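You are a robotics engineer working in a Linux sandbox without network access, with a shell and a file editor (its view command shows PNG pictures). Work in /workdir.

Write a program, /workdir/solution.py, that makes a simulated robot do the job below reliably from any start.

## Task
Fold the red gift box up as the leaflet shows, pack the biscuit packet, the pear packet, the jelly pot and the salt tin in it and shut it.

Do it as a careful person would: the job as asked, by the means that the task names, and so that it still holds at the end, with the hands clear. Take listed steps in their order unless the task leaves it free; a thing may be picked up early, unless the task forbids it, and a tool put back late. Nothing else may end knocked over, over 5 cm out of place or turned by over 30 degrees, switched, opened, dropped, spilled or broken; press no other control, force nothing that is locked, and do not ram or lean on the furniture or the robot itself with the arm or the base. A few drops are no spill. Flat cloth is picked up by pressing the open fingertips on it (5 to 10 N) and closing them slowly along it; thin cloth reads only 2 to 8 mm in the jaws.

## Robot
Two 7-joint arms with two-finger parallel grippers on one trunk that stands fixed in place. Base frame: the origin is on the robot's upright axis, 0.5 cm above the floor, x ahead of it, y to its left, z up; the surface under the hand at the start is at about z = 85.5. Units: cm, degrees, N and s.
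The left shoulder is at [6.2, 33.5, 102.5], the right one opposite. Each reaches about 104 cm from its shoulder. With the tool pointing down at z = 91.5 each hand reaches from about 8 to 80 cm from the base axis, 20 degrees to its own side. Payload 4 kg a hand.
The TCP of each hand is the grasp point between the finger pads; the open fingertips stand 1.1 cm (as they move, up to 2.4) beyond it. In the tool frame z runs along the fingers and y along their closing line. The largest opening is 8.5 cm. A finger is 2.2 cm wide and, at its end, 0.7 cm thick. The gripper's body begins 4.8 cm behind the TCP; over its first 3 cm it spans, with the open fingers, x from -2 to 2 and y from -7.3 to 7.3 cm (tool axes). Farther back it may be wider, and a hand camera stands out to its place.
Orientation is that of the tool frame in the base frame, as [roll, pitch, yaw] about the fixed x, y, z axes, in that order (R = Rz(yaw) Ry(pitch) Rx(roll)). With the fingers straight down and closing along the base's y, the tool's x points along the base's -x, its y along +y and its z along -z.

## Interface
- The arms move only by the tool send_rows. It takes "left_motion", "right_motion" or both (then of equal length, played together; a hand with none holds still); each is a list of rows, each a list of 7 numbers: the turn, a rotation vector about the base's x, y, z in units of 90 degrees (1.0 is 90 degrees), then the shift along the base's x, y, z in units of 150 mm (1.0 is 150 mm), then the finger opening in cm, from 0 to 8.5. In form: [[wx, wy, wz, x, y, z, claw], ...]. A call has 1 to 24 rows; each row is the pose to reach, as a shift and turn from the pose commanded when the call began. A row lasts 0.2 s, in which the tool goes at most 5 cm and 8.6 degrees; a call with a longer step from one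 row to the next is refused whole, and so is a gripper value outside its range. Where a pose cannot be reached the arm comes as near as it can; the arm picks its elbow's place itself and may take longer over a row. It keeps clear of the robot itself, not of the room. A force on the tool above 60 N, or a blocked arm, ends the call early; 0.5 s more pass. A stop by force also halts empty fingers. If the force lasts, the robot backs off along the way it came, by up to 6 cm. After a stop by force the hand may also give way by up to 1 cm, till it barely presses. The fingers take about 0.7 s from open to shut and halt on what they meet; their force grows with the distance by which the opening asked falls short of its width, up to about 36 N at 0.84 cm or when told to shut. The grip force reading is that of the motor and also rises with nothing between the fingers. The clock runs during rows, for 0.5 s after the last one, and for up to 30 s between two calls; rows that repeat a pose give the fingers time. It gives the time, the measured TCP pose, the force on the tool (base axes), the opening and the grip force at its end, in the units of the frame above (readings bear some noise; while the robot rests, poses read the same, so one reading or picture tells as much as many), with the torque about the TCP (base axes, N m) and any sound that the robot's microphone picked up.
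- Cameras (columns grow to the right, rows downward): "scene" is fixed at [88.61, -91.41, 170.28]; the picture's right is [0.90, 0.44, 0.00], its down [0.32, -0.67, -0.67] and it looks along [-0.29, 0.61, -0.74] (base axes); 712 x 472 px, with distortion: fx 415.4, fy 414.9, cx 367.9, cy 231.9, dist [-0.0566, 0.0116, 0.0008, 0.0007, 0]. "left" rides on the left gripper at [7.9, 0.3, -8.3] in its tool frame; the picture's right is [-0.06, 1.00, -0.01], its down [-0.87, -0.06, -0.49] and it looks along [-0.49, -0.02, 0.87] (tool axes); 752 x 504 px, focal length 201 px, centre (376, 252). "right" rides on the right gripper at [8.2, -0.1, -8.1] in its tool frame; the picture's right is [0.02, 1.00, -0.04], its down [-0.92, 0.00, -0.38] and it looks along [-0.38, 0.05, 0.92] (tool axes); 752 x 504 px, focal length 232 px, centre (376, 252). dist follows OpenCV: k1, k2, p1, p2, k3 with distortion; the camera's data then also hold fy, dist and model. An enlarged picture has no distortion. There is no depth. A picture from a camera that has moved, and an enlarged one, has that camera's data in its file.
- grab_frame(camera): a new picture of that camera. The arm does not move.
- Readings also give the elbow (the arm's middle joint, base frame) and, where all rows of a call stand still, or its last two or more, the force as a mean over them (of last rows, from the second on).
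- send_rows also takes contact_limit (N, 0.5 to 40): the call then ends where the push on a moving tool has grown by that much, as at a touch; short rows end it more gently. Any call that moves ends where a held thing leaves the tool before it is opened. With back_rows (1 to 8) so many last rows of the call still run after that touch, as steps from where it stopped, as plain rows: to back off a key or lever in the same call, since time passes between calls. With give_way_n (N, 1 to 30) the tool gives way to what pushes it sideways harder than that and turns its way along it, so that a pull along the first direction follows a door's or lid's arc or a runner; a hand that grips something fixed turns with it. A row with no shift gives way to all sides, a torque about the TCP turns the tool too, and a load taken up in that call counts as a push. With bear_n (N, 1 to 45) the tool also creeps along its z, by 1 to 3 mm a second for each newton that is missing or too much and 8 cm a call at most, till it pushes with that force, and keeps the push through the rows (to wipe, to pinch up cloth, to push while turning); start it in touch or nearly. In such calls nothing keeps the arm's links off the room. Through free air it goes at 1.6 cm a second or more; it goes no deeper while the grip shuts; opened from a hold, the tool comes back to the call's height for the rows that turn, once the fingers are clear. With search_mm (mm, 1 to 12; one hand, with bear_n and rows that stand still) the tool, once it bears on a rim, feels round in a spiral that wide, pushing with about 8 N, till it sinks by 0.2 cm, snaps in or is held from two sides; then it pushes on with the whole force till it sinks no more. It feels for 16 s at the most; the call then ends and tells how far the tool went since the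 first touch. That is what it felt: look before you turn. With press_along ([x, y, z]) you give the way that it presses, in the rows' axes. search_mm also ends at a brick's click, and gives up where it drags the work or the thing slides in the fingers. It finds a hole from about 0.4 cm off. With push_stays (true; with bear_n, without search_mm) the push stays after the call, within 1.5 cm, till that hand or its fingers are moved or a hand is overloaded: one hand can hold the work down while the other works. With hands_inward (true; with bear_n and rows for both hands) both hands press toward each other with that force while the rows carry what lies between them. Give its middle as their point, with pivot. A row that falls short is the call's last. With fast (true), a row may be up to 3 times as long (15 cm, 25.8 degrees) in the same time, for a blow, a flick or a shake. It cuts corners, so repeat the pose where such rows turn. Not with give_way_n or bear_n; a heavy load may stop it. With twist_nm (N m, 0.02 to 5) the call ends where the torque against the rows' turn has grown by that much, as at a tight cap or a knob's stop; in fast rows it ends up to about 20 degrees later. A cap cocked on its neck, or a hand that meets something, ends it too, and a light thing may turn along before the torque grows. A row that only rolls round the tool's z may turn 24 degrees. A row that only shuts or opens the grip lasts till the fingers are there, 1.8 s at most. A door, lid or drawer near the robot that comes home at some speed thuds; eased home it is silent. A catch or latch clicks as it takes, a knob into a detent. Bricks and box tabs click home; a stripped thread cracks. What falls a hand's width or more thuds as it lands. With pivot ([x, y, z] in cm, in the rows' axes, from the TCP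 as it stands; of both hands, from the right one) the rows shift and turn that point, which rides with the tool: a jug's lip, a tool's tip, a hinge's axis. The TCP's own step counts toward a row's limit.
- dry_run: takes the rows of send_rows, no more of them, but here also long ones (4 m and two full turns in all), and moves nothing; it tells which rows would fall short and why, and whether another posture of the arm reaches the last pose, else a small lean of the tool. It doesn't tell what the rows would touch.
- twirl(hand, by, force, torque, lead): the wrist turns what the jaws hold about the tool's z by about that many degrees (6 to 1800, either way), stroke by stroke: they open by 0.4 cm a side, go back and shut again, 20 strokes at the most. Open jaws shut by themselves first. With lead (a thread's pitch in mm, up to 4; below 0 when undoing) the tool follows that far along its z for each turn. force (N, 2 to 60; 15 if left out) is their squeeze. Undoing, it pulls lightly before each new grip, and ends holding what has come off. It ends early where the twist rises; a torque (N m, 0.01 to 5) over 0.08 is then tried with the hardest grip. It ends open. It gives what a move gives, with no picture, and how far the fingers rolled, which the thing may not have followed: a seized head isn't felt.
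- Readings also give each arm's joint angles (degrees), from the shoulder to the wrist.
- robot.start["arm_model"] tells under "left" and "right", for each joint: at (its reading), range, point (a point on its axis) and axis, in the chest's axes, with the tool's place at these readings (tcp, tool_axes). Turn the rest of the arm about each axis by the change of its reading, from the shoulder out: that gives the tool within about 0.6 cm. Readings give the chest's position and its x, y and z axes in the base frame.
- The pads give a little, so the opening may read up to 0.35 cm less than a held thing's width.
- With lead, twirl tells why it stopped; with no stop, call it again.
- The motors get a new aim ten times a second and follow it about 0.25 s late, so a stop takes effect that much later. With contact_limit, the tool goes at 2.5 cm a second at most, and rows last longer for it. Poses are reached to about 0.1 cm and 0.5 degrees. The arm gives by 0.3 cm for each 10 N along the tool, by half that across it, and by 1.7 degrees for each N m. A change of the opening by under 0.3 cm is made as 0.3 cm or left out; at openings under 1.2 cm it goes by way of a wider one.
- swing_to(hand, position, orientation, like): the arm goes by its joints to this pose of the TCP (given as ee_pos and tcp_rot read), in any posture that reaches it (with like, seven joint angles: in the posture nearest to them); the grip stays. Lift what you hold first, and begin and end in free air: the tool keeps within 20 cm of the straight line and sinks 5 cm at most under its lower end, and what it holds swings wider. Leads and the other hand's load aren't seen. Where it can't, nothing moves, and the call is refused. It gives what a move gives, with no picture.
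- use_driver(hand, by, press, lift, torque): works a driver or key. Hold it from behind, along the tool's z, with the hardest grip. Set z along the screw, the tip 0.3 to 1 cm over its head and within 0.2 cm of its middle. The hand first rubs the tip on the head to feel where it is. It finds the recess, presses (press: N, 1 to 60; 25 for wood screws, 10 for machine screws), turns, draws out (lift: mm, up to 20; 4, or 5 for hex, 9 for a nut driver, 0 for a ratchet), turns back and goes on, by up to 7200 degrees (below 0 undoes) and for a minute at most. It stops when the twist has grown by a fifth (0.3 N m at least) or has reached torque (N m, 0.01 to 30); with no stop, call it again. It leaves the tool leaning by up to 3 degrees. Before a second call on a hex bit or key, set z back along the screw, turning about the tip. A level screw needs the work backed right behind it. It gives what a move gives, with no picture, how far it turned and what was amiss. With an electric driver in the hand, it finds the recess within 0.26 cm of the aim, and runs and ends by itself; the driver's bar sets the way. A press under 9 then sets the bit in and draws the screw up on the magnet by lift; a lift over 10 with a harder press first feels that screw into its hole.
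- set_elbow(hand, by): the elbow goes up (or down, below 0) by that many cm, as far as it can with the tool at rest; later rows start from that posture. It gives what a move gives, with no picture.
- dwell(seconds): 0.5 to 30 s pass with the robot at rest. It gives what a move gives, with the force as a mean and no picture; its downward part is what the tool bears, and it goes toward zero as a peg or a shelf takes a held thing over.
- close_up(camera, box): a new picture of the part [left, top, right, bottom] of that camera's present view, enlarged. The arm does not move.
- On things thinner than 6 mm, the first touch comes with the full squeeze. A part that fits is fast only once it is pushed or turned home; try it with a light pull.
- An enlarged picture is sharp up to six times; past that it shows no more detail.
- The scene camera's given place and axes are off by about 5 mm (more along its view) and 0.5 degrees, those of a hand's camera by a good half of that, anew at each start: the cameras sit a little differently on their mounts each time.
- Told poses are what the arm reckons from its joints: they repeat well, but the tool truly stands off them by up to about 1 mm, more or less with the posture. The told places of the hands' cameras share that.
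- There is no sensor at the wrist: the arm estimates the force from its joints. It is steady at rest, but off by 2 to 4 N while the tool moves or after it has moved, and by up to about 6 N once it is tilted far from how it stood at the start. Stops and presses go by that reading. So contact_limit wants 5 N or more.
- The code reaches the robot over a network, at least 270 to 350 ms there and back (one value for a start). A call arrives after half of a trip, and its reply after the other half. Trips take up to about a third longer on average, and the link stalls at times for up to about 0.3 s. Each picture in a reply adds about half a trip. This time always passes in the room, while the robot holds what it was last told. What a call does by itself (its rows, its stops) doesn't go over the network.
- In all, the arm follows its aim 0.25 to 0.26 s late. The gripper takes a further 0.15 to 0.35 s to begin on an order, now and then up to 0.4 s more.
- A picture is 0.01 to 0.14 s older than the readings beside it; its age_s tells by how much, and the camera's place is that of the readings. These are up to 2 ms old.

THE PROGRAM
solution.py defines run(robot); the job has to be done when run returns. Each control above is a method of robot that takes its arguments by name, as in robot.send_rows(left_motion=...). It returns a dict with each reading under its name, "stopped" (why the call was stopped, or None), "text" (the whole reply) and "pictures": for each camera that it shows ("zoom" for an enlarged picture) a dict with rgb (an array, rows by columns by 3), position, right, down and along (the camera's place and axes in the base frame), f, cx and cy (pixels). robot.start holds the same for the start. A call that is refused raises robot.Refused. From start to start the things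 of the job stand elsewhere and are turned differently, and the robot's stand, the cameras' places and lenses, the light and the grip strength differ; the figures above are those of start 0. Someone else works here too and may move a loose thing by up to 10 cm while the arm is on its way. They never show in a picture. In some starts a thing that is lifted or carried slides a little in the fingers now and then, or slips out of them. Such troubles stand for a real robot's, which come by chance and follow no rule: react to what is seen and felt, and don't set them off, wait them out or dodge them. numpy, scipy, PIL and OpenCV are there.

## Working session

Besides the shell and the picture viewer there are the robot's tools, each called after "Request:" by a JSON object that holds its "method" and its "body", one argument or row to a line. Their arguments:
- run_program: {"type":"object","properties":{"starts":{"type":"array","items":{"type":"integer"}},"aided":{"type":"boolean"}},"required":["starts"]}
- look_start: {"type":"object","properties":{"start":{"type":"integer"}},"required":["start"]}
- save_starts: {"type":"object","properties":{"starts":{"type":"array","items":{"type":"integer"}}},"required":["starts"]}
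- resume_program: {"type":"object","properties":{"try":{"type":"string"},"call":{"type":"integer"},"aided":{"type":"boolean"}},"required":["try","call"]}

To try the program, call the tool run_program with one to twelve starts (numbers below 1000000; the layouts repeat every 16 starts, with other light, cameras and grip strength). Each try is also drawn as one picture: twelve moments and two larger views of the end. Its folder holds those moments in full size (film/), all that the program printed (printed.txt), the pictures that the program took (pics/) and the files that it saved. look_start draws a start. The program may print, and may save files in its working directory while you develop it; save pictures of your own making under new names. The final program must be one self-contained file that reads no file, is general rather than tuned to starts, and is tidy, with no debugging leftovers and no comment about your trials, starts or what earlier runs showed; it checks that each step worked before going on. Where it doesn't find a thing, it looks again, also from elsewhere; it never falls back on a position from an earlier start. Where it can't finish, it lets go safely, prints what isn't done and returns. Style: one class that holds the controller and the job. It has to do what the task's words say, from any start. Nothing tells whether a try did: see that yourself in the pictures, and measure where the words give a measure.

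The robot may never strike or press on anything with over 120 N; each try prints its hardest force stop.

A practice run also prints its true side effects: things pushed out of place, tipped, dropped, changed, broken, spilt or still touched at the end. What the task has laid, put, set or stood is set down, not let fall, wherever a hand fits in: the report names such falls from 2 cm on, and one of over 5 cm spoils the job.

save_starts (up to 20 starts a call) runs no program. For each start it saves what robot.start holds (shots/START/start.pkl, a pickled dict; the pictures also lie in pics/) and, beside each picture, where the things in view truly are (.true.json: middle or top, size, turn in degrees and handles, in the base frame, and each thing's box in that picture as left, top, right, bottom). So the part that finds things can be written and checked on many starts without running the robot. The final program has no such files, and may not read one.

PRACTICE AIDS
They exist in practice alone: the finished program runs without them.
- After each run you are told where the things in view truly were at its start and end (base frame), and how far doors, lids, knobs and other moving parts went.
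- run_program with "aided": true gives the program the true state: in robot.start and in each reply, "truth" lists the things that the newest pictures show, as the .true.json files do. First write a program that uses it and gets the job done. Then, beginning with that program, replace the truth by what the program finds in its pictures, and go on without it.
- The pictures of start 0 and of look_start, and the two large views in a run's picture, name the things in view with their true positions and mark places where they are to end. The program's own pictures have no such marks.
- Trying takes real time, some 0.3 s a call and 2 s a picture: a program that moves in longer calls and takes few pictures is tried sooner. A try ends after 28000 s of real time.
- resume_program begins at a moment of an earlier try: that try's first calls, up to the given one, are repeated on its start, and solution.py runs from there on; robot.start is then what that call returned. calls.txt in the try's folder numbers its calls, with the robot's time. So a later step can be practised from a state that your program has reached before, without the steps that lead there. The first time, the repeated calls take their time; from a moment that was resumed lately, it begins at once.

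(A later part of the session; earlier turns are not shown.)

```bash
cd /workdir && wc -l src/*.py && cat src/1_head.py src/2_motion.py
```

```text
  291 src/1_head.py
  155 src/2_motion.py
  223 src/3_vision.py
  408 src/4_fold.py
  218 src/5_pack.py
   68 src/6_shut.py
   28 src/9_tail.py
 1391 total
"""Fold the red gift box, pack the four things in it and shut it.

Most places are given in the box frame: the origin is on the table under the
middle of the box's floor, u runs toward the lid, v to the left and z up.
Units are cm, degrees and N.
"""
import contextlib
import functools
import itertools
import re
from collections import namedtuple

import cv2
import numpy as np
from scipy.ndimage import map_coordinates
from scipy.spatial.transform import Rotation

U, V, UP = np.eye(3)
SIDE = {"left": 1, "right": -1}
OTHER = {"left": "right", "right": "left"}
SHOULDER = {hand: np.array([6.2, 33.5 * s, 102.5]) for hand, s in SIDE.items()}
JOINT_SIGNS = {hand: np.resize([s, 1], 7) for hand, s in SIDE.items()}
UPPER_ARM, FOREARM, WRIST_TO_TCP = 42.0, 31.4, 31.0
NEAREST, FARTHEST = 27.0, 70.0  # usable distance from shoulder to wrist
STIFFNESS = 15.0                # N per cm that a hand is held off its aim
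PAD = 1.1                       # half a finger's width
FINGER = 1.3                    # a finger's thickness above its tip
CARD = 0.2
EDGE_NOISE = 0.25               # of one outline point, allowing for errors that neighbours share
CREASE_TIME = 8.0               # a fold held this long keeps 60 % of its angle
TIP = {"right": 15.0, "left": 22.0}  # how far each hand tips the box for the other
LID_HINGE = np.array([6.2, 0.0, 5.9])
LID = 12.0

# What is packed, in order: the usual length, width over length, height, the tint
# of the label's border, the hand's lean, and the side of the box (0 for the middle).
Kind = namedtuple("Kind", "length slim height tint lean side")
KINDS = {
    "biscuit packet": Kind(7.5, 0.60, 2.6, (-0.58, -0.22, 0.78), 20, 1),
    "pear packet": Kind(7.0, 0.57, 2.45, (0.48, 0.33, -0.81), 20, -1),
    "jelly pot": Kind(4.5, 1.0, 3.2, (0.61, 0.15, -0.78), 20, 0),
    "salt tin": Kind(4.8, 1.0, 2.6, (-0.23, 0.79, -0.56), 10, 0),
}
Thing = namedtuple("Thing", "top yaw length")
Patch = namedtuple("Patch", "outline middle yaw along across bias")
Fit = namedtuple("Fit", "agreeing red box folds")


def mirrored(half):
    return half + [(u, -v) for u, v in reversed(half)]


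def cut_pattern():
    """The flat blank: name -> (parent, point on the hinge, outward way, outline)."""
    wall = [(6.1, 9.85), (11.93, 9.85)]
    ear = [(6.35, 9.85), (6.35, 15.1), (6.7, 15.55), (10.15, 15.55), (11.59, 13.0), (11.77, 9.85)]
    wing = [(12.15, 9.25), (12.58, 10.82), (13.7, 12.06), (15.32, 13.24), (17.18, 14.27),
            (21.66, 14.27), (23.45, 9.25)]
    panels = {
        "floor": (None, (0, 0), (1, 0), mirrored([(-6.1, 10.05), (6.1, 10.05)])),
        "front": ("floor", (-6.1, 0), (-1, 0),
                  mirrored([(-u, v) for u, v in wall] + [(-11.93, 1.1), (-11.0, 0.5)])),
        "back": ("floor", (6.1, 0), (1, 0), mirrored(wall)),
        "lid": ("back", (11.93, 0), (1, 0), mirrored([(11.93, 9.25), (23.9, 9.25)])),
        "tuck": ("lid", (23.9, 0), (1, 0), mirrored([(23.9, 8.86), (27.6, 8.86), (29.15, 7.3)])),
    }
    for side, s in SIDE.items():
        for name, parent, hinge, outline in (
                ("front ear", "front", 9.85, [(-u, v) for u, v in ear]),
                ("back ear", "back", 9.85, ear),
                ("wing", "lid", 9.25, wing),
                ("wall", "floor", 10.1, [(-6.05, 10.05), (-6.05, 15.9), (6.05, 15.9), (6.05, 10.05)]),
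                ("rim", f"{side} wall", 15.9, [(-5.9, 15.9), (-5.9, 16.35), (5.9, 16.35), (5.9, 15.9)]),
                ("lining", f"{side} rim", 16.35, [(-5.9, 16.35), (-5.6, 22.05), (5.6, 22.05), (5.9, 16.35)])):
            panels[f"{side} {name}"] = (parent, (0, s * hinge), (0, s), [(u, s * v) for u, v in outline])
    return panels


PANELS = cut_pattern()


def sin(angle):
    return np.sin(np.radians(angle))


def cos(angle):
    return np.cos(np.radians(angle))


def unit(vector):
    return np.asarray(vector, float) / np.linalg.norm(vector, axis=-1, keepdims=True)


def heading(angle):
    return np.array([cos(angle), sin(angle), 0.0])


def azimuth(vector):
    return np.degrees(np.arctan2(vector[1], vector[0]))


def wrapped(angle):
    return (angle + 180) % 360 - 180


def rotation(axis, angle):
    return cv2.Rodrigues(unit(axis) * np.radians(angle))[0]


def tool(yaw, lean=0.0, toward=0.0):
    """Fingers down, the camera's side toward `yaw`, the wrist leaning to the azimuth `toward`."""
    return rotation(heading(toward + 90), lean) @ rotation(UP, yaw) @ np.diag([1.0, -1.0, -1.0])


def tip_length(gap):
    """How far the fingertips stand beyond the TCP at this opening."""
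    return np.sqrt(5.7 ** 2 - (gap / 2 - 0.55) ** 2) - 3.27


def fingertip(pose):
    position, axes, gap = pose
    return position + axes[:, 2] * tip_length(gap)


def shifted(pose, shift):
    return pose[0] + shift, pose[1], pose[2]


def backed(pose, distance):
    return shifted(pose, -distance * pose[1][:, 2])


def opened(pose, gap):
    return pose[0], pose[1], gap


def turned(pose, point, axis, angle):
    turn = rotation(axis, angle)
    return point + turn @ (pose[0] - point), turn @ pose[1], pose[2]


def arc(pose, point, axis, angle, step=4.0):
    count = max(1, int(np.ceil(abs(angle) / step)))
    return [turned(pose, point, axis, angle * (i + 1) / count) for i in range(count)]


def arm_line(hand, pose):
    """From the shoulder to the wrist."""
    return backed(pose, WRIST_TO_TCP)[0] - SHOULDER[hand]


def stretch(hand, pose):
    return np.linalg.norm(arm_line(hand, pose))


def strain(hand, pose):
    """How far the pose lies outside the arm's easy reach and the wrist's easy twist."""
    span, twist = stretch(hand, pose), wrapped(azimuth(pose[1][:, 0]) - azimuth(arm_line(hand, pose)))
    return max(0, span - FARTHEST + 2, NEAREST + 3 - span) + max(0, abs(twist) - 145) / 5


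def relaxed(hand, pose):
    """The pose, leant about the fingertip toward the shoulder as far as its reach needs."""
    tip = fingertip(pose)
    for _ in range(20):
        if stretch(hand, pose) > FARTHEST:
            pose = turned(pose, tip, np.cross(UP, SHOULDER[hand] - tip), 2)
    return pose


def pose_of(hand, joints, gap=0.0):
    position, axes = SHOULDER[hand], np.eye(3)
    for angle, axis, length in zip(joints, (-UP, V, UP, V, UP, V, UP), (0, 0, UPPER_ARM, 0, FOREARM, 0, WRIST_TO_TCP)):
        axes = axes @ rotation(axis, angle)
        position = position + length * axes[:, 2]
    return position, axes * [-1, -1, 1], gap


def posture(hand, pose):
    """Joint angles for the pose: the elbow up, and the wrist as far from its end stops as can be."""
    line, span = arm_line(hand, pose), stretch(hand, pose)
    elbow = np.degrees(np.arccos(min(1, (span ** 2 - UPPER_ARM ** 2 - FOREARM ** 2) / (2 * UPPER_ARM * FOREARM))))
    lift = np.degrees(np.arccos(line[2] / span)) - azimuth([UPPER_ARM + FOREARM * cos(elbow), FOREARM * sin(elbow)])
    arm = [-azimuth(line), lift, 0.0, elbow]
    forearm = rotation(UP, azimuth(line)) @ rotation(V, lift + elbow)
    a, b, c = Rotation.from_matrix(forearm.T @ pose[1] * [-1, -1, 1]).as_euler("ZYZ", degrees=True)
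    wrists = (a, b, c), (wrapped(a + 180), -b, wrapped(c + 180))
    return np.r_[arm, min(wrists, key=lambda wrist: max(1.25 * abs(wrist[0]), abs(wrist[2])))]


def blendable(hand, pose):
    """Position, lean and yaw. The yaw wraps at the wrist's end stop, which blends so avoid."""
    position, axes, _ = pose
    axis = np.cross(axes[:, 2], UP)
    size = max(np.linalg.norm(axis), 1e-9)
    lean = axis / size * np.arctan2(size, -axes[2, 2])
    middle = azimuth(arm_line(hand, pose))
    yaw = middle + wrapped(azimuth(cv2.Rodrigues(-lean)[0] @ axes[:, 0]) - middle)
    return np.r_[position, lean, yaw]


def blend(hand, poses, step, turn):
    """The way on from the first pose, cut into steps of `step` cm and `turn` degrees at most."""
    path = []
    for last, pose in zip(poses, poses[1:]):
        start = blendable(hand, last)
        change = blendable(hand, pose) - start
        angle = np.degrees(np.linalg.norm(change[3:6])) + abs(change[6])
        count = 1 + int(0.999 * max(np.linalg.norm(change[:3]) / step, angle / turn))
        for mix in np.linspace(start, start + change, count + 1)[1:]:
            path.append((mix[:3], cv2.Rodrigues(mix[3:6])[0] @ tool(mix[6]), pose[2]))
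    return path


def clearance(pose, points):
    """The least distance from the points to the hand: fingers, links, body, camera and wrist."""
    half = pose[2] / 2
    low = np.array([[-PAD, half, 0], [-2, half, 3.5], [-2.5, -8, 7], [0, -2.5, 9], [-5.5, -4.5, 10.4]])
    high = np.array([[PAD, half + FINGER, 3.5], [2, half + 2.8, 7], [2.5, 7.3, 11], [9.5, 2.5, 14], [4.5, 4.5, 30]])
    seen = (points - fingertip(pose)) @ pose[1] * [1, 1, -1]
    seen[:, 1] = np.abs(seen[:, 1])
    return np.maximum(low - seen[:, None], seen[:, None] - high).max(axis=2).min()


def edge_points(outline, spacing=0.5):
    """Points along a closed outline, clear of its corners, and the way each edge runs."""
    corners = np.c_[outline, np.zeros(len(outline))]
    points, ways = [], []
    for a, b in zip(corners, np.roll(corners, -1, axis=0)):
        for distance in np.arange(0.4, np.linalg.norm(b - a) - 0.3, spacing):
            ways.append(unit(b - a))
            points.append(a + distance * ways[-1])
    return np.array(points), np.array(ways)


def project(camera, points):
    position, axes, focal, centre = camera
    seen = (points - position) @ axes
    return np.clip(centre + focal * seen[..., :2] / np.maximum(seen[..., 2:], 0.5), -9000, 9000)


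def on_plane(camera, pixels, height):
    position, axes, focal, centre = camera
    rays = np.c_[(pixels - centre) / focal, np.ones(len(pixels))] @ axes.T
    return position + rays * (height - position[2]) / np.minimum(rays[:, 2:], -0.05)


def sample(image, pixels):
    return map_coordinates(image, [pixels[..., 1], pixels[..., 0]], order=1, cval=np.nan)


def redness(rgb):
    """Above 0.25 on the red card and near 0 on wood and grey, in sun and in shade."""
    tint = np.log(rgb + 8) @ np.float32([1, -1.5, 0.5])
    return tint - np.clip(np.percentile(tint[::4, ::4], 30), -0.3, 0.25)


def patches(camera, image, levels, height):
    """Label-sized convex patches above each level. The bias is how far the level is from their edge's middle."""
    enlarged = cv2.resize(image, None, fx=2, fy=2)
    for level in levels:
        for contour in cv2.findContours(np.uint8(enlarged > level), cv2.RETR_LIST, cv2.CHAIN_APPROX_NONE)[0]:
            if len(contour) < 80 or -cv2.contourArea(contour, True) < 0.92 * cv2.contourArea(cv2.convexHull(contour)):
                continue
            outline = on_plane(camera, contour[::3, 0] / 2 - 0.25, height)
            m = cv2.moments(cv2.convexHull(np.float32(outline[:, :2])))
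            if 3 < m["m00"] < 30:
                middle = np.array([m["m10"] / m["m00"], m["m01"] / m["m00"], height])
                spreads, ways = np.linalg.eigh(np.array([[m["mu20"], m["mu11"]], [m["mu11"], m["mu02"]]]) / m["m00"])
                edge = [np.median(sample(image, project(camera, outline + d * unit(outline - middle)))) for d in (-0.25, 0.35)]
                if np.isfinite(edge).all():
                    yield Patch(outline, middle, azimuth(ways[:, 1]), *np.sqrt(spreads[::-1]), abs(level - np.mean(edge)))


def is_label(kind, patch, camera, shades, least):
    """A label has the kind's shape, shows print unless it glares, and has a darker border, tinted by `least` or more."""
    def colours(points):
        pixels = project(camera, points)
        return np.column_stack([sample(shades[..., k], pixels) for k in range(3)])

    if abs(np.log(patch.across / patch.along / (1 if kind.slim == 1 else 0.71 * kind.slim))) > 0.2:
        return False
    spokes = patch.outline - patch.middle
    paper = np.median(colours(patch.outline - 0.25 * unit(spokes)), axis=0)
    ink = min(colours(patch.middle + share * spokes)[:, 1].min() for share in (0.15, 0.3, 0.45))
    border = colours(patch.outline + 0.35 * unit(spokes)) - paper
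    tint = border - border.mean(axis=1, keepdims=True)
    return ((ink < paper[1] - 0.08 or paper.min() > np.log(245)) and np.median(border, axis=0).min() < -0.25
            and np.mean(tint @ kind.tint > least) > 0.8 and unit(np.median(tint, axis=0)) @ kind.tint > 0.8)


class GiftBoxJob:
    """The controller and the job. A hand's pose is (TCP position, tool axes, opening)."""

    def __init__(self, robot):
        self.robot = robot
        self.reply = robot.start
        self.aim = {hand: opened(self.measured(hand), 8.5) for hand in SIDE}
        self.unloaded = {}
        self.clicks = 0
        self.mount = {name: np.zeros(7) for name in ("left", "right", "scene")}
        self.edges = {name: edge_points(panel[3]) for name, panel in PANELS.items()}
        self.table = 85.5
        self.box = None
        self.blank = None
        self.folds = dict.fromkeys(PANELS, 0.0)
        self.locked = {"floor"}
        self.glimpses = []
        self.things = {}
        self.lane_end = 5.2
        self.held = None
        self.done = []

    # Frames and readings

    @property
    def axes(self):
        return rotation(UP, self.box[2])

    def point(self, place, box=None):
        x, y, yaw = self.box if box is None else box
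        return np.array([x, y, self.table]) + rotation(UP, yaw) @ np.asarray(place, float)

    def local(self, point):
        return self.axes.T @ (point - self.point([0, 0, 0]))

    def at(self, place, axes, gap=0.0, corner=(0.0, 0.0), box=None):
        """The pose that puts the fingertips' point `corner` (tool x, y) at a place of the box frame."""
        axes = rotation(UP, (self.box if box is None else box)[2]) @ axes
        return self.point(place, box) - axes @ [*corner, tip_length(gap)], axes, gap

    def measured(self, hand):
        axes = Rotation.from_euler("xyz", self.reply[f"{hand}_tcp_rot"], degrees=True).as_matrix()
        return np.array(self.reply[f"{hand}_ee_pos"], float), axes, self.gap(hand)

    def joints(self, hand):
        return JOINT_SIGNS[hand] * self.reply[f"{hand}_joint angles"]

    def gap(self, hand):
        return self.reply[f"{hand}_finger_gap"]

    def force(self, hand):
        """The force on the hand, in the box's axes."""
        return self.axes.T @ self.reply.get(f"{hand}_mean force", self.reply[f"{hand}_contact_force"])

    # Motion

    def note(self, reply):
        self.reply = reply
        self.clicks += str(reply.get("heard", "")).count("click")

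    def resync(self, hand):
        self.aim[hand] = opened(self.measured(hand), self.aim[hand][2])

    def move(self, hand, *poses, step=3.0, turn=8.0, **options):
        """Go through the poses, `step` cm and `turn` degrees a row at most. False if stopped.

        Card that slides off a finger stops a call as a dropped thing does; the move then goes on.
        """
        for _ in range(8):
            position, axes, _ = self.aim[hand]
            path = blend(hand, [self.aim[hand], *poses], step, turn)
            rows = [np.r_[Rotation.from_matrix(r @ axes.T).as_rotvec(degrees=True) / 90,
                          (p - position) / 15, np.clip(gap, 0, 8.5)].tolist() for p, r, gap in path[:24]]
            self.note(self.robot.send_rows(**{f"{hand}_motion": rows}, **options))
            self.aim[hand], poses, stop = path[len(rows) - 1], path[len(rows):], self.reply["stopped"]
            if stop or "out of reach" in self.reply["text"]:
                self.resync(hand)
            slip = re.search(r"row (\d+).*left the tool", stop or "")
            if slip and not self.held:
                poses = path[int(slip[1]) - 1:]
            elif stop or not poses:
                return not stop
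        return False

    def travel(self, hand, *poses):
        """Move through free air. The fingertip goes straight; the hand turns so that no joint winds up."""
        path, last, joints = [], self.aim[hand], self.joints(hand)
        for pose in poses:
            goal = posture(hand, pose)
            for share in np.linspace(0, 1, 2 + int(np.abs(goal - joints).max() / 15))[1:-1]:
                between = pose_of(hand, joints + share * (goal - joints), pose[2])
                path.append(shifted(between, (1 - share) * fingertip(last) + share * fingertip(pose) - fingertip(between)))
            path.append(pose)
            last, joints = pose, goal
        self.move(hand, *path, step=4.0)
        if abs(self.joints(hand)[2]) > 35 and joints[1] > 12:
            self.note(self.robot.set_elbow(hand=hand, by=30))
        if np.linalg.norm(self.measured(hand)[0] - last[0]) > 0.2:
            self.resync(hand)
            self.move(hand, last)

    def hop(self, hand, pose):
        """Travel level, at the height of the higher end."""
        rise = pose[0][2] - self.aim[hand][0][2]
        self.travel(hand, relaxed(hand, shifted(self.aim[hand] if rise > 0 else pose, abs(rise) * UP)), pose)

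    def grip(self, hand, gap):
        """Set the opening; gives the opening that the fingers came to."""
        pose = opened(self.aim[hand], gap)
        self.move(hand, pose, pose)
        return self.gap(hand)

    def wait(self, seconds=CREASE_TIME):
        self.note(self.robot.dwell(seconds=seconds))

    def press(self, hand, force):
        """Bear straight down and keep doing so; the slant offsets the arm's own outward give."""
        outward = heading(azimuth(self.aim[hand][0] - SHOULDER[hand]))
        way = unit(-0.35 * outward - UP)
        self.move(hand, *[self.aim[hand]] * 5, bear_n=force, push_stays=True, press_along=way.tolist())
        self.resync(hand)
        self.unloaded[hand] = self.aim[hand]
        self.aim[hand] = shifted(self.aim[hand], 0.8 * way * force / STIFFNESS)

    def ease(self, hand):
        """End a press without leaving its place."""
        if hand in self.unloaded:
            self.move(hand, self.unloaded.pop(hand), step=1.0)

    def let_go(self, hand, gap=2.5):
        self.ease(hand)
        if gap:
            self.grip(hand, gap)
        clear = shifted(self.aim[hand], 3 * UP)
        self.move(hand, clear, shifted(backed(clear, 4), 3 * UP), step=2.0)
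        self.resync(hand)

    def park(self, hand):
        """Wait beside the box with the camera on it, and with the upper arm short of upright."""
        s = SIDE[hand]
        v, z = (24, 16) if hand == "left" else (-18, 24)
        poses = [relaxed(hand, self.at([u, v, z], tool(-25 * s, 17 - u, 150 * s))) for u in range(-8, 9)]
        pose = next((p for p in poses if posture(hand, p)[1] > 10 and stretch(hand, p) > NEAREST + 5), poses[-1])
        self.travel(hand, pose)
        self.unwind(hand, pose)

    def unwind(self, hand, pose):
        """Swing the arm to its usual posture for the pose, if it is far from that."""
        like = posture(hand, pose)
        if np.abs(like - self.joints(hand)).max() > 80:
            orientation = Rotation.from_matrix(pose[1]).as_euler("xyz", degrees=True)
            with contextlib.suppress(self.robot.Refused):
                self.note(self.robot.swing_to(hand=hand, position=pose[0].tolist(), orientation=orientation.tolist(),
                                              like=(like * JOINT_SIGNS[hand]).tolist()))
                self.resync(hand)
```

```bash
cd /workdir && cat src/4_fold.py
```

```text
    # Folding the walls

    def pin(self, place, yaw, force):
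        """The left fingertip holds the box's floor down."""
        def pose():
            return relaxed("left", self.at([*place, 1.1], tool(yaw, 35, 90)))

        for _ in range(4):
            aimed = self.box
            self.travel("left", shifted(pose(), 7 * UP))
            self.move("left", pose())
            self.look("left right")
            if np.linalg.norm((self.box - aimed)[:2]) < 0.7:
                return self.press("left", force)
            self.move("left", shifted(self.aim["left"], 7 * UP))
        self.require(False, "the box doesn't stay in its place")

    def draw_blank(self, way):
        """Drag the pinned blank along by the finger that holds it down."""
        self.press("left", 12)
        self.move("left", shifted(self.aim["left"], 1.5 * self.axes @ way), step=0.2)
        self.press("left", 40)
        self.box = self.box + self.axes @ way
        self.look("left right")

    def pry(self, hinge, outward, length, preload):
        """Lift a flat panel's free edge by friction: push it toward its hinge and rise along its arc.

        Where the finger finds no table, the table's edge would stop it, so the card is drawn out over that edge.
        """
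        way, depth = heading(outward), 0.8

        def at(radius, height):
            return self.at(np.r_[hinge, height] + radius * way, tool(outward + 180), corner=(PAD, 0))

        self.travel("right", at(length + 0.7, 8))
        self.move("right", at(length + 0.7, 2), at(length + 0.6, 0.4), at(length + 0.6, -0.2), at(length + 0.6, -0.45))
        if self.local(fingertip(self.measured("right")))[2] < -0.25:
            self.move("right", at(length + 2, 8))
            self.draw_blank(way)
            self.move("right", at(length + 0.7, 2))
        self.move("right", *[at(length - d, -0.2) for d in (-0.6, -0.5, 0.3, depth)])
        for _ in range(4):
            missing = preload - way @ self.force("right")
            if missing < 2 or depth > 2.4:
                break
            depth += missing / STIFFNESS
            self.move("right", at(length - depth, -0.2))
        slid = length - way @ self.axes.T @ (self.measured("right")[0] - at(0, 0)[0])
        self.move("right", *[at(length * cos(a) - slid - (depth - slid) * min(1, (64 - a) / 40), length * sin(a))
                             for a in range(0, 41, 4)])

    def crease(self, hand, way_in, way_out, limit=16):
        """Push a panel well past its place, give the fold time to set and let it spring back. False if it jams."""
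        self.move(hand, *way_in, step=1.1, contact_limit=limit)
        if np.linalg.norm(self.aim[hand][0] - way_in[-1][0]) > 1.2:
            self.move(hand, way_in[0], backed(way_in[0], 8), step=1.5)
            return False
        self.wait()
        return self.move(hand, *way_out, step=2.0)

    def fold_until(self, hand, panel, least, action, tries=4):
        """Repeat an action till it goes through and the camera sees the panel folded far enough."""
        for _ in range(tries):
            through = action()
            self.folds[panel] = 90.0
            self.look(hand, panel)
            if through and self.folds[panel] >= least:
                self.folds[panel] = 90.0
                return
        self.require(False, f"the {panel} panel doesn't stay folded")

    def raise_front(self):
        def at(u, v, z):
            return self.at([u, v, z], tool(0), corner=(PAD, 0))

        self.pry([-6.1, 5.5], 180, 5.83, 20)
        self.move("right", at(-7, 5.5, 3.4), at(-11.5, 5.5, 3.4), step=1.2)
        self.move("right", at(-11.5, -1.8, 2.2))
        return self.crease("right", [at(-8, -1.8, 3.4), at(-2.7, -1.8, 3.4), at(-1.95, -1.8, 2.25)],
                           [at(-3.5, -1.8, 4), at(-8.5, -1.8, 4), at(-10, -1.8, 9)], 30)

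    def raise_right_back_ear(self):
        def at(v, z):
            return self.at([8.2, -v, z], tool(90), corner=(PAD, 0))

        self.pry([8.2, -9.85], -90, 5.72, 12)
        return self.crease("right", [at(9, 3.4), at(6.8, 3.3), at(5.9, 2.3)], [at(8, 4.3), at(12, 4.3), at(14, 9)], 30)

    def sweep_ear(self, hand, end):
        """Turn in the ear on the hand's side of the upright front (end -1) or back (end 1) wall.

        The finger rises as it goes, so that the ear's corner doesn't catch on the card below it.
        """
        s = SIDE[hand]

        def at(angle, lift=0.0):
            height = lift + (np.interp(angle, [50, 110], [2.5, 3.6]) if end > 0 else np.interp(angle, [-20, 70], [1.8, 3.0]))
            if hand == "right":
                axes = tool(0)
            elif end < 0:
                axes = tool(50, 20, 130)
            else:
                axes = tool(np.clip(0.7 * angle, 0, 72), 45 - 0.15 * max(0, angle), 115 + 0.25 * max(0, angle))
            normal = np.array([end * cos(angle), s * sin(angle), 0])
            along = np.array([-end * sin(angle), s * cos(angle), 0])
            stand_off = PAD * abs(axes[:, 0] @ normal) + 1.2 * abs(axes[:, 1] @ normal)
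            radius = 3.7 if end > 0 and angle < 50 else 4.3
            return relaxed(hand, self.at([6.1 * end, 9.85 * s, height] + radius * along + stand_off * normal, axes))

        first = -22 if end > 0 else -55
        self.travel(hand, backed(at(first), 8))
        if not self.move(hand, at(first), step=1.0, contact_limit=7):
            self.move(hand, backed(at(first), 8), step=1.5)
            return False
        return self.crease(hand, [at(a) for a in np.linspace(first, 155, 20)], [at(a) for a in range(140, 49, -15)] + [at(50, 6)])

    def raise_back(self):
        """Lever the back wall up by its right ear, stroke by stroke, and keep hold of that ear."""
        def grasp(angle, lean):
            place = np.array([6.1, -9.85, 0]) + rotation(-V, angle) @ [2.1, 0, 2.0]
            return self.at(place, tool(0, lean, 180))

        last_lean = next((a for a in range(42, 32, -1) if stretch("right", self.tipped("right", grasp(90, a))) > NEAREST), 32)
        for _ in range(7):
            angle = self.folds["back"]
            leans = np.arange(max(-35, angle + last_lean - 89.5), 20)
            lean = next((a for a in leans if stretch("right", backed(grasp(angle, a), 5)) < FARTHEST + 1), 20)
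            pose = opened(grasp(angle, lean), 6)
            self.travel("right", backed(pose, 5))
            self.move("right", pose, step=1.5)
            top = angle + last_lean - lean
            if 0.1 < self.grip("right", 0) < 0.5:
                hinge, axis = self.point([6.1, 0, 0.1]), -self.axes[:, 1]
                if top > 86:
                    self.let_go("left", 0)
                    self.park("left")
                    self.move("right", *arc(self.aim["right"], hinge, axis, 89.5 - angle))
                    self.press("right", 35)
                    self.folds["back"] = 91.5
                    if self.back_stands():
                        return self.look("left")
                else:
                    self.move("right", *arc(self.aim["right"], hinge, axis, top - angle))
                    self.wait()
                    self.folds["back"] = 0.6 * top - 7
                    self.move("right", *arc(self.aim["right"], hinge, axis, self.folds["back"] - top))
            self.release_ear()
        self.require(False, "the back wall doesn't come up")

    def back_stands(self):
        """False if the ear has slipped in the jaws, so that the back wall is seen to have sprung back."""
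        views, sprung = [self.snap("left")], {**self.folds, "back": 46.0}
        if self.overlap(views, self.box, sprung) > self.overlap(views, self.box, self.folds):
            self.folds = sprung
        return self.folds["back"] > 80

    def release_ear(self, *doubtful):
        self.ease("right")
        self.grip("right", 6)
        self.move("right", backed(self.aim["right"], 5))
        self.look("left right", "back", *doubtful)

    def square_front(self):
        """Push the front wall upright again, so that its ears lie low enough for the side to roll over them."""
        def at(u, z):
            return relaxed("left", self.at([u, 5, z], tool(0, 20, 160), corner=(PAD, 0)))

        self.travel("left", at(-9, 9))
        self.move("left", at(-9, 4.5), at(-7.5, 4.5), step=1.5)
        self.move("left", at(-6.0, 4.5), step=0.3)
        self.move("left", at(-9, 4.5), at(-8, 10))

    def push_wing_back(self):
        """Bend the left wing backward, out of the way of the rising side panel."""
        way = [relaxed("left", self.at([6 + 4.2 * sin(a), 9.25 + 4.2 * cos(a), 12.3], tool(-40, 35, 140), corner=(PAD, 0)))
               for a in range(-30, 51, 16)]
        self.travel("left", shifted(way[0], -2 * self.axes[:, 0]))
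        self.move("left", *way, step=0.8)
        self.wait(2)
        self.move("left", *way[::-1])
        self.folds["left wing"] = -21.0

    def tipped(self, holder, pose, share=1.0):
        """A pose that goes along as the box is tipped over the floor's edge on the holding hand's side."""
        s = SIDE[holder]
        return turned(pose, self.point([0, 10.05 * s, 0]), -s * self.axes[:, 0], share * TIP[holder])

    def raise_side(self, hand):
        """The other hand tips the box so that a finger gets under the side panel and stands it up."""
        s, holder = SIDE[hand], OTHER[hand]

        def at(radius, angle):
            place = [-0.5, s * (10.2 + radius * cos(angle)), radius * sin(angle)]
            pose = self.at(place, rotation(V, -10) @ tool(-90 * s, 45, 90 * s), corner=(PAD, 0))
            return relaxed(hand, self.tipped(holder, pose))

        self.ease(holder)
        start = self.aim[holder]
        line = arm_line(holder, self.tipped(holder, start))
        shift = max(0, NEAREST - 1 - np.linalg.norm(line)) * heading(azimuth(line))
        tipping = [shifted(self.tipped(holder, start, share), share * shift) for share in np.linspace(0, 1, 10)]
        self.box = self.box + shift
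        self.travel(hand, at(14, 20))
        self.move(holder, *tipping)
        self.press(holder, 12)
        self.move(hand, at(12.9, -3), at(10.7, -14), step=1.1)
        way = (10.2, -5), (9.8, 5), (9.4, 20), (9.2, 38), (9.1, 55), (8.3, 66), (7, 76), (5.3, 85), (5, 92)
        raised = self.crease(hand, [at(*place) for place in way], [at(6.5, 70), at(9, 50), at(14, 40)])
        self.ease(holder)
        self.move(holder, *[self.tipped(holder, shifted(start, shift), share) for share in np.linspace(1, 0, 10)])
        self.press(holder, 15)
        if "back" in self.locked:
            return raised
        if not self.back_stands():
            self.release_ear("left wall")
            self.raise_back()
            return False
        if self.folds["back"] > 90:
            self.slacken_back()
        return raised

    def slacken_back(self):
        """Let the back wall lean out a little, so that the side's rim passes inside its top corner."""
        self.press("right", 7)
        self.ease("right")
        self.move("right", *arc(self.aim["right"], self.point([6.1, 0, 0]), self.axes[:, 1], 4, 1))
        self.press("right", 7)
        self.folds["back"] -= 4

    def roll_side(self, hand):
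        """One open finger rolls the lining over the ears; then both squeeze it onto the wall."""
        s, wide = SIDE[hand], 4.2

        def at(v, z, lean, gap=wide, pitch=None):
            axes = rotation(-V, pitch or fitting) @ tool(0, lean, 90 * s)
            return self.at([1, s * v, z], axes, gap, (0, s * gap / 2))

        fitting = next((a for a in range(22, 36) if stretch(hand, at(6, 2.6, 0, pitch=a)) < FARTHEST + 1), 36)
        self.travel(hand, at(20.5, 8.5, 20))
        self.move(hand, at(19.4, 6, 20), *[at(10.4 + r * cos(a), r * sin(a), 13 + a / 5)
                                           for r, a in zip((9.5, 9, 8.6, 8.3, 8.3), range(45, 86, 10))], step=1.0)
        self.move(hand, *[at(10.4 - r * cos(a), 6 + r * sin(a), 30) for r, a in ((2.3, 70), (2.8, 50), (3.4, 30), (3.7, 10), (3.7, 0))],
                  step=0.5)
        self.move(hand, *[at(10.3 - wide * cos(a), z, a) for a, z in ((20, 4.8), (10, 3.7), (0, 2.6))],
                  step=0.5, turn=3.0)
        for gap in (3.4, 2.6, 1.8, 1.2, 0.3):
            self.move(hand, *[at(10.25 - max(gap, 0.5), 2.2, 0, gap)] * 2)
        doubled = 0.5 < self.gap(hand) < 0.9
        self.let_go(hand)
        return doubled

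    def seat_tabs(self, hand):
        """Press on the side wall's rim till its two tabs have clicked into the slots."""
        pose = relaxed(hand, self.at([0, 9.8 * SIDE[hand], 6.3], tool(0, 28, 180), corner=(-PAD, 0)))
        self.travel(hand, shifted(pose, 2 * UP))
        self.grip(hand, 0)
        self.move(hand, pose, step=1.0)
        for force in (10, 18, 28):
            self.press(hand, force)
            self.wait(1)
            self.ease(hand)
            if self.clicks >= 2:
                break
        self.let_go(hand, 0)
        return self.clicks >= 2

    def wall_grip(self, hand, box=None):
        return self.at([-2.3, 9.85 * SIDE[hand], 3.0], tool(0, 30, 180), box=box)

    def hold_wall(self, hand):
        for _ in range(3):
            pose = opened(self.wall_grip(hand), 3)
            self.travel(hand, shifted(pose, self.axes @ [-2, 0, 7]))
            self.look(hand)
            self.move(hand, opened(self.wall_grip(hand), 3), step=1.5)
            if 0.5 < self.grip(hand, 0) < 0.9:
                return self.press(hand, 12)
            self.let_go(hand)
        self.require(False, f"the {hand} wall can't be held")

    def slide(self, holder, needs, dislike):
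        """Slide the box, within the room that the blank took, to where the poses `needs(box)` are in easy reach."""
        room = cv2.convexHull(np.float32([corner for panel in PANELS.values() for corner in panel[3]]))

        def cost(box):
            strains = [strain(*need) ** 2 for need in needs(box) + [(holder, self.wall_grip(holder, box))]]
            return 3 * sum(strains) + dislike(box) + np.abs(box - self.box) @ [0.3, 0.3, 0.1]

        places = []
        for u, v, turn in itertools.product(range(-3, 6), range(-2, 13), range(-40, 41, 5)):
            corners = np.array(PANELS["floor"][3]) @ rotation(UP, turn)[:2, :2].T + [u, v]
            if all(cv2.pointPolygonTest(room, tuple(corner), True) > -0.6 for corner in corners):
                places.append(np.r_[self.point([u, v, 0], self.blank)[:2], self.blank[2] + turn])
        goal = min(places, key=cost)
        self.ease(holder)
        start, middle, change = self.aim[holder], self.point([0, 0, 0]), goal - self.box
        self.move(holder, *[shifted(turned(start, middle, UP, t * change[2]), [*(t * change[:2]), 0.15])
                            for t in np.linspace(0, 1, 12)])
        self.box = goal
        self.press(holder, 12)

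    def toward_leaflet(self, box):
        """Dislike of places that leave the right hand little room on the box's right."""
        side = heading(self.blank[2] + 90)[:2]
        return (12 - side @ (box - self.blank)[:2]) ** 2

    def fold_side(self, hand):
        self.clicks = 0
        self.require(any(self.raise_side(hand) and self.roll_side(hand) for _ in range(4)), f"the {hand} side doesn't roll over")
        parts = [f"{hand} {part}" for part in ("wall", "rim", "lining", "front ear", "back ear")]
        self.folds.update(dict.fromkeys(parts, 90.0), front=89.0, back=88.5)
        self.locked.update(parts, ["front", "back"])
        for _ in range(3):
            self.look(hand)
            if self.seat_tabs(hand):
                return
        self.require(False, f"the {hand} side doesn't lock")

    def fold_walls(self):
        self.pin([5, 7.5], -40, 40)
        self.fold_until("right", "front", 78, self.raise_front)
        self.fold_until("right", "right front ear", 70, lambda: self.sweep_ear("right", -1))
        self.fold_until("right", "right back ear", 70, self.raise_right_back_ear)
        self.let_go("left", 0)
        self.pin([-1, 4.1], 80, 20)
        self.raise_back()
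        self.fold_until("left", "left front ear", 70, lambda: self.sweep_ear("left", -1))
        self.square_front()
        self.push_wing_back()
        self.travel("left", relaxed("left", self.at([0, 19, 10], tool(0, 45, 115))))
        self.press("right", 15)
        self.look("left")
        self.fold_until("left", "left back ear", 70, lambda: self.sweep_ear("left", 1))
        self.fold_side("left")
        self.hold_wall("left")
        self.let_go("right")
        self.park("right")
        self.slide("left", lambda box: [("right", self.at([0, -v, 6], tool(0, 30, toward), box=box))
                                        for v, toward in ((21, -135), (10, 180))], self.toward_leaflet)
        self.look("right")
        self.fold_side("right")

    # Creasing the lid's flaps

    def wing_pose(self, hand, u, v, z, gap=4.6, box=None):
        """Jaws astride the upright lid's side; u and v place the near finger from the wing's hinge."""
        s = SIDE[hand]
        return self.at([6.6 + u, s * (9.25 + v), z], tool(-90 * s, 38, 90 * s), gap, (PAD, s * gap / 2), box)

    def fold_wing(self, hand):
        """Sweep the wing round with one finger, then squeeze it toward the lid with both."""
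        def at(*place):
            return self.wing_pose(hand, *place)

        self.travel(hand, backed(at(-4, 3.5, 11), 9), backed(at(3.3, 3.5, 11), 7))
        self.move(hand, at(3.3, 3.5, 11), step=2.0)
        self.move(hand, at(1.3, 3.6, 11), at(-1.2, 3.4, 10.6), at(-3.7, 2.6, 9.6), at(-4, 1.6, 10), at(-4, 0.5, 10.8),
                  at(-3.8, -1, 12), at(-3.4, -2, 13), *[at(-2.8, -2.7, 13, 3.0)] * 2, step=0.7)
        self.move(hand, *[at(-1.15, -2.7, 13, 1.35)] * 2, step=1.1)
        self.wait()
        return self.move(hand, at(-3.4, -1, 13), at(-3.4, 1.5, 13), backed(at(-3.4, 1.5, 13), 8), step=2.0)

    def tuck_grip(self, lid, tuck, radius, gap=0.0, box=None):
        """The left jaws on the tuck flap; the lid and the flap lean forward from upright by these angles."""
        place = LID_HINGE + 2 * V + LID * rotation(-V, lid) @ UP + radius * rotation(-V, tuck) @ UP
        return self.at(place, rotation(-V, tuck) @ tool(90, 38, 90), gap, box=box)

    def fold_tuck(self):
        """Bend the tuck flap forward and the lid backward, which also leaves the box wide open."""
        for _ in range(3):
            lid = self.folds["back"] + self.folds["lid"] - 90
            tuck = lid + self.folds["tuck"]
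            self.travel("left", backed(self.tuck_grip(lid, tuck, 7.5, 7), 5), self.tuck_grip(lid, tuck, 7.5, 7))
            self.move("left", self.tuck_grip(lid, tuck, 3, 7), step=1.5)
            held = 0.1 < self.grip("left", 0) < 0.5
            if held:
                way = [self.tuck_grip(*angles, 2) for angles in np.linspace([lid, tuck], [-48, 57], 15)]
                self.move("left", *way)
                self.wait(5)
                self.move("left", *way[:7:-1])
                self.folds.update(lid=-24.0, tuck=62.0)
            self.grip("left", 4)
            self.move("left", backed(self.aim["left"], 9))
            self.look("left", "lid", "tuck")
            if held and self.folds["tuck"] > 40:
                return
        self.require(False, "the tuck flap doesn't stay folded")

    def crease_lid(self):
        for hand in ("right", "left"):
            holder = OTHER[hand]

            def needs(box):
                poses = [backed(self.wing_pose(hand, 3.3, 3.5, 11, box=box), 7)]
                if hand == "left":
                    poses.append(self.tuck_grip(0, 0, 7.5, box=box))
                return [(hand, pose) for pose in poses]

            if hand == "left":
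                self.hold_wall(holder)
                self.let_go(hand)
            self.park(hand)
            self.slide(holder, needs, self.toward_leaflet)
            self.look(hand, "lid")
            self.fold_until(hand, f"{hand} wing", 70, lambda: self.fold_wing(hand))
        self.fold_tuck()
```

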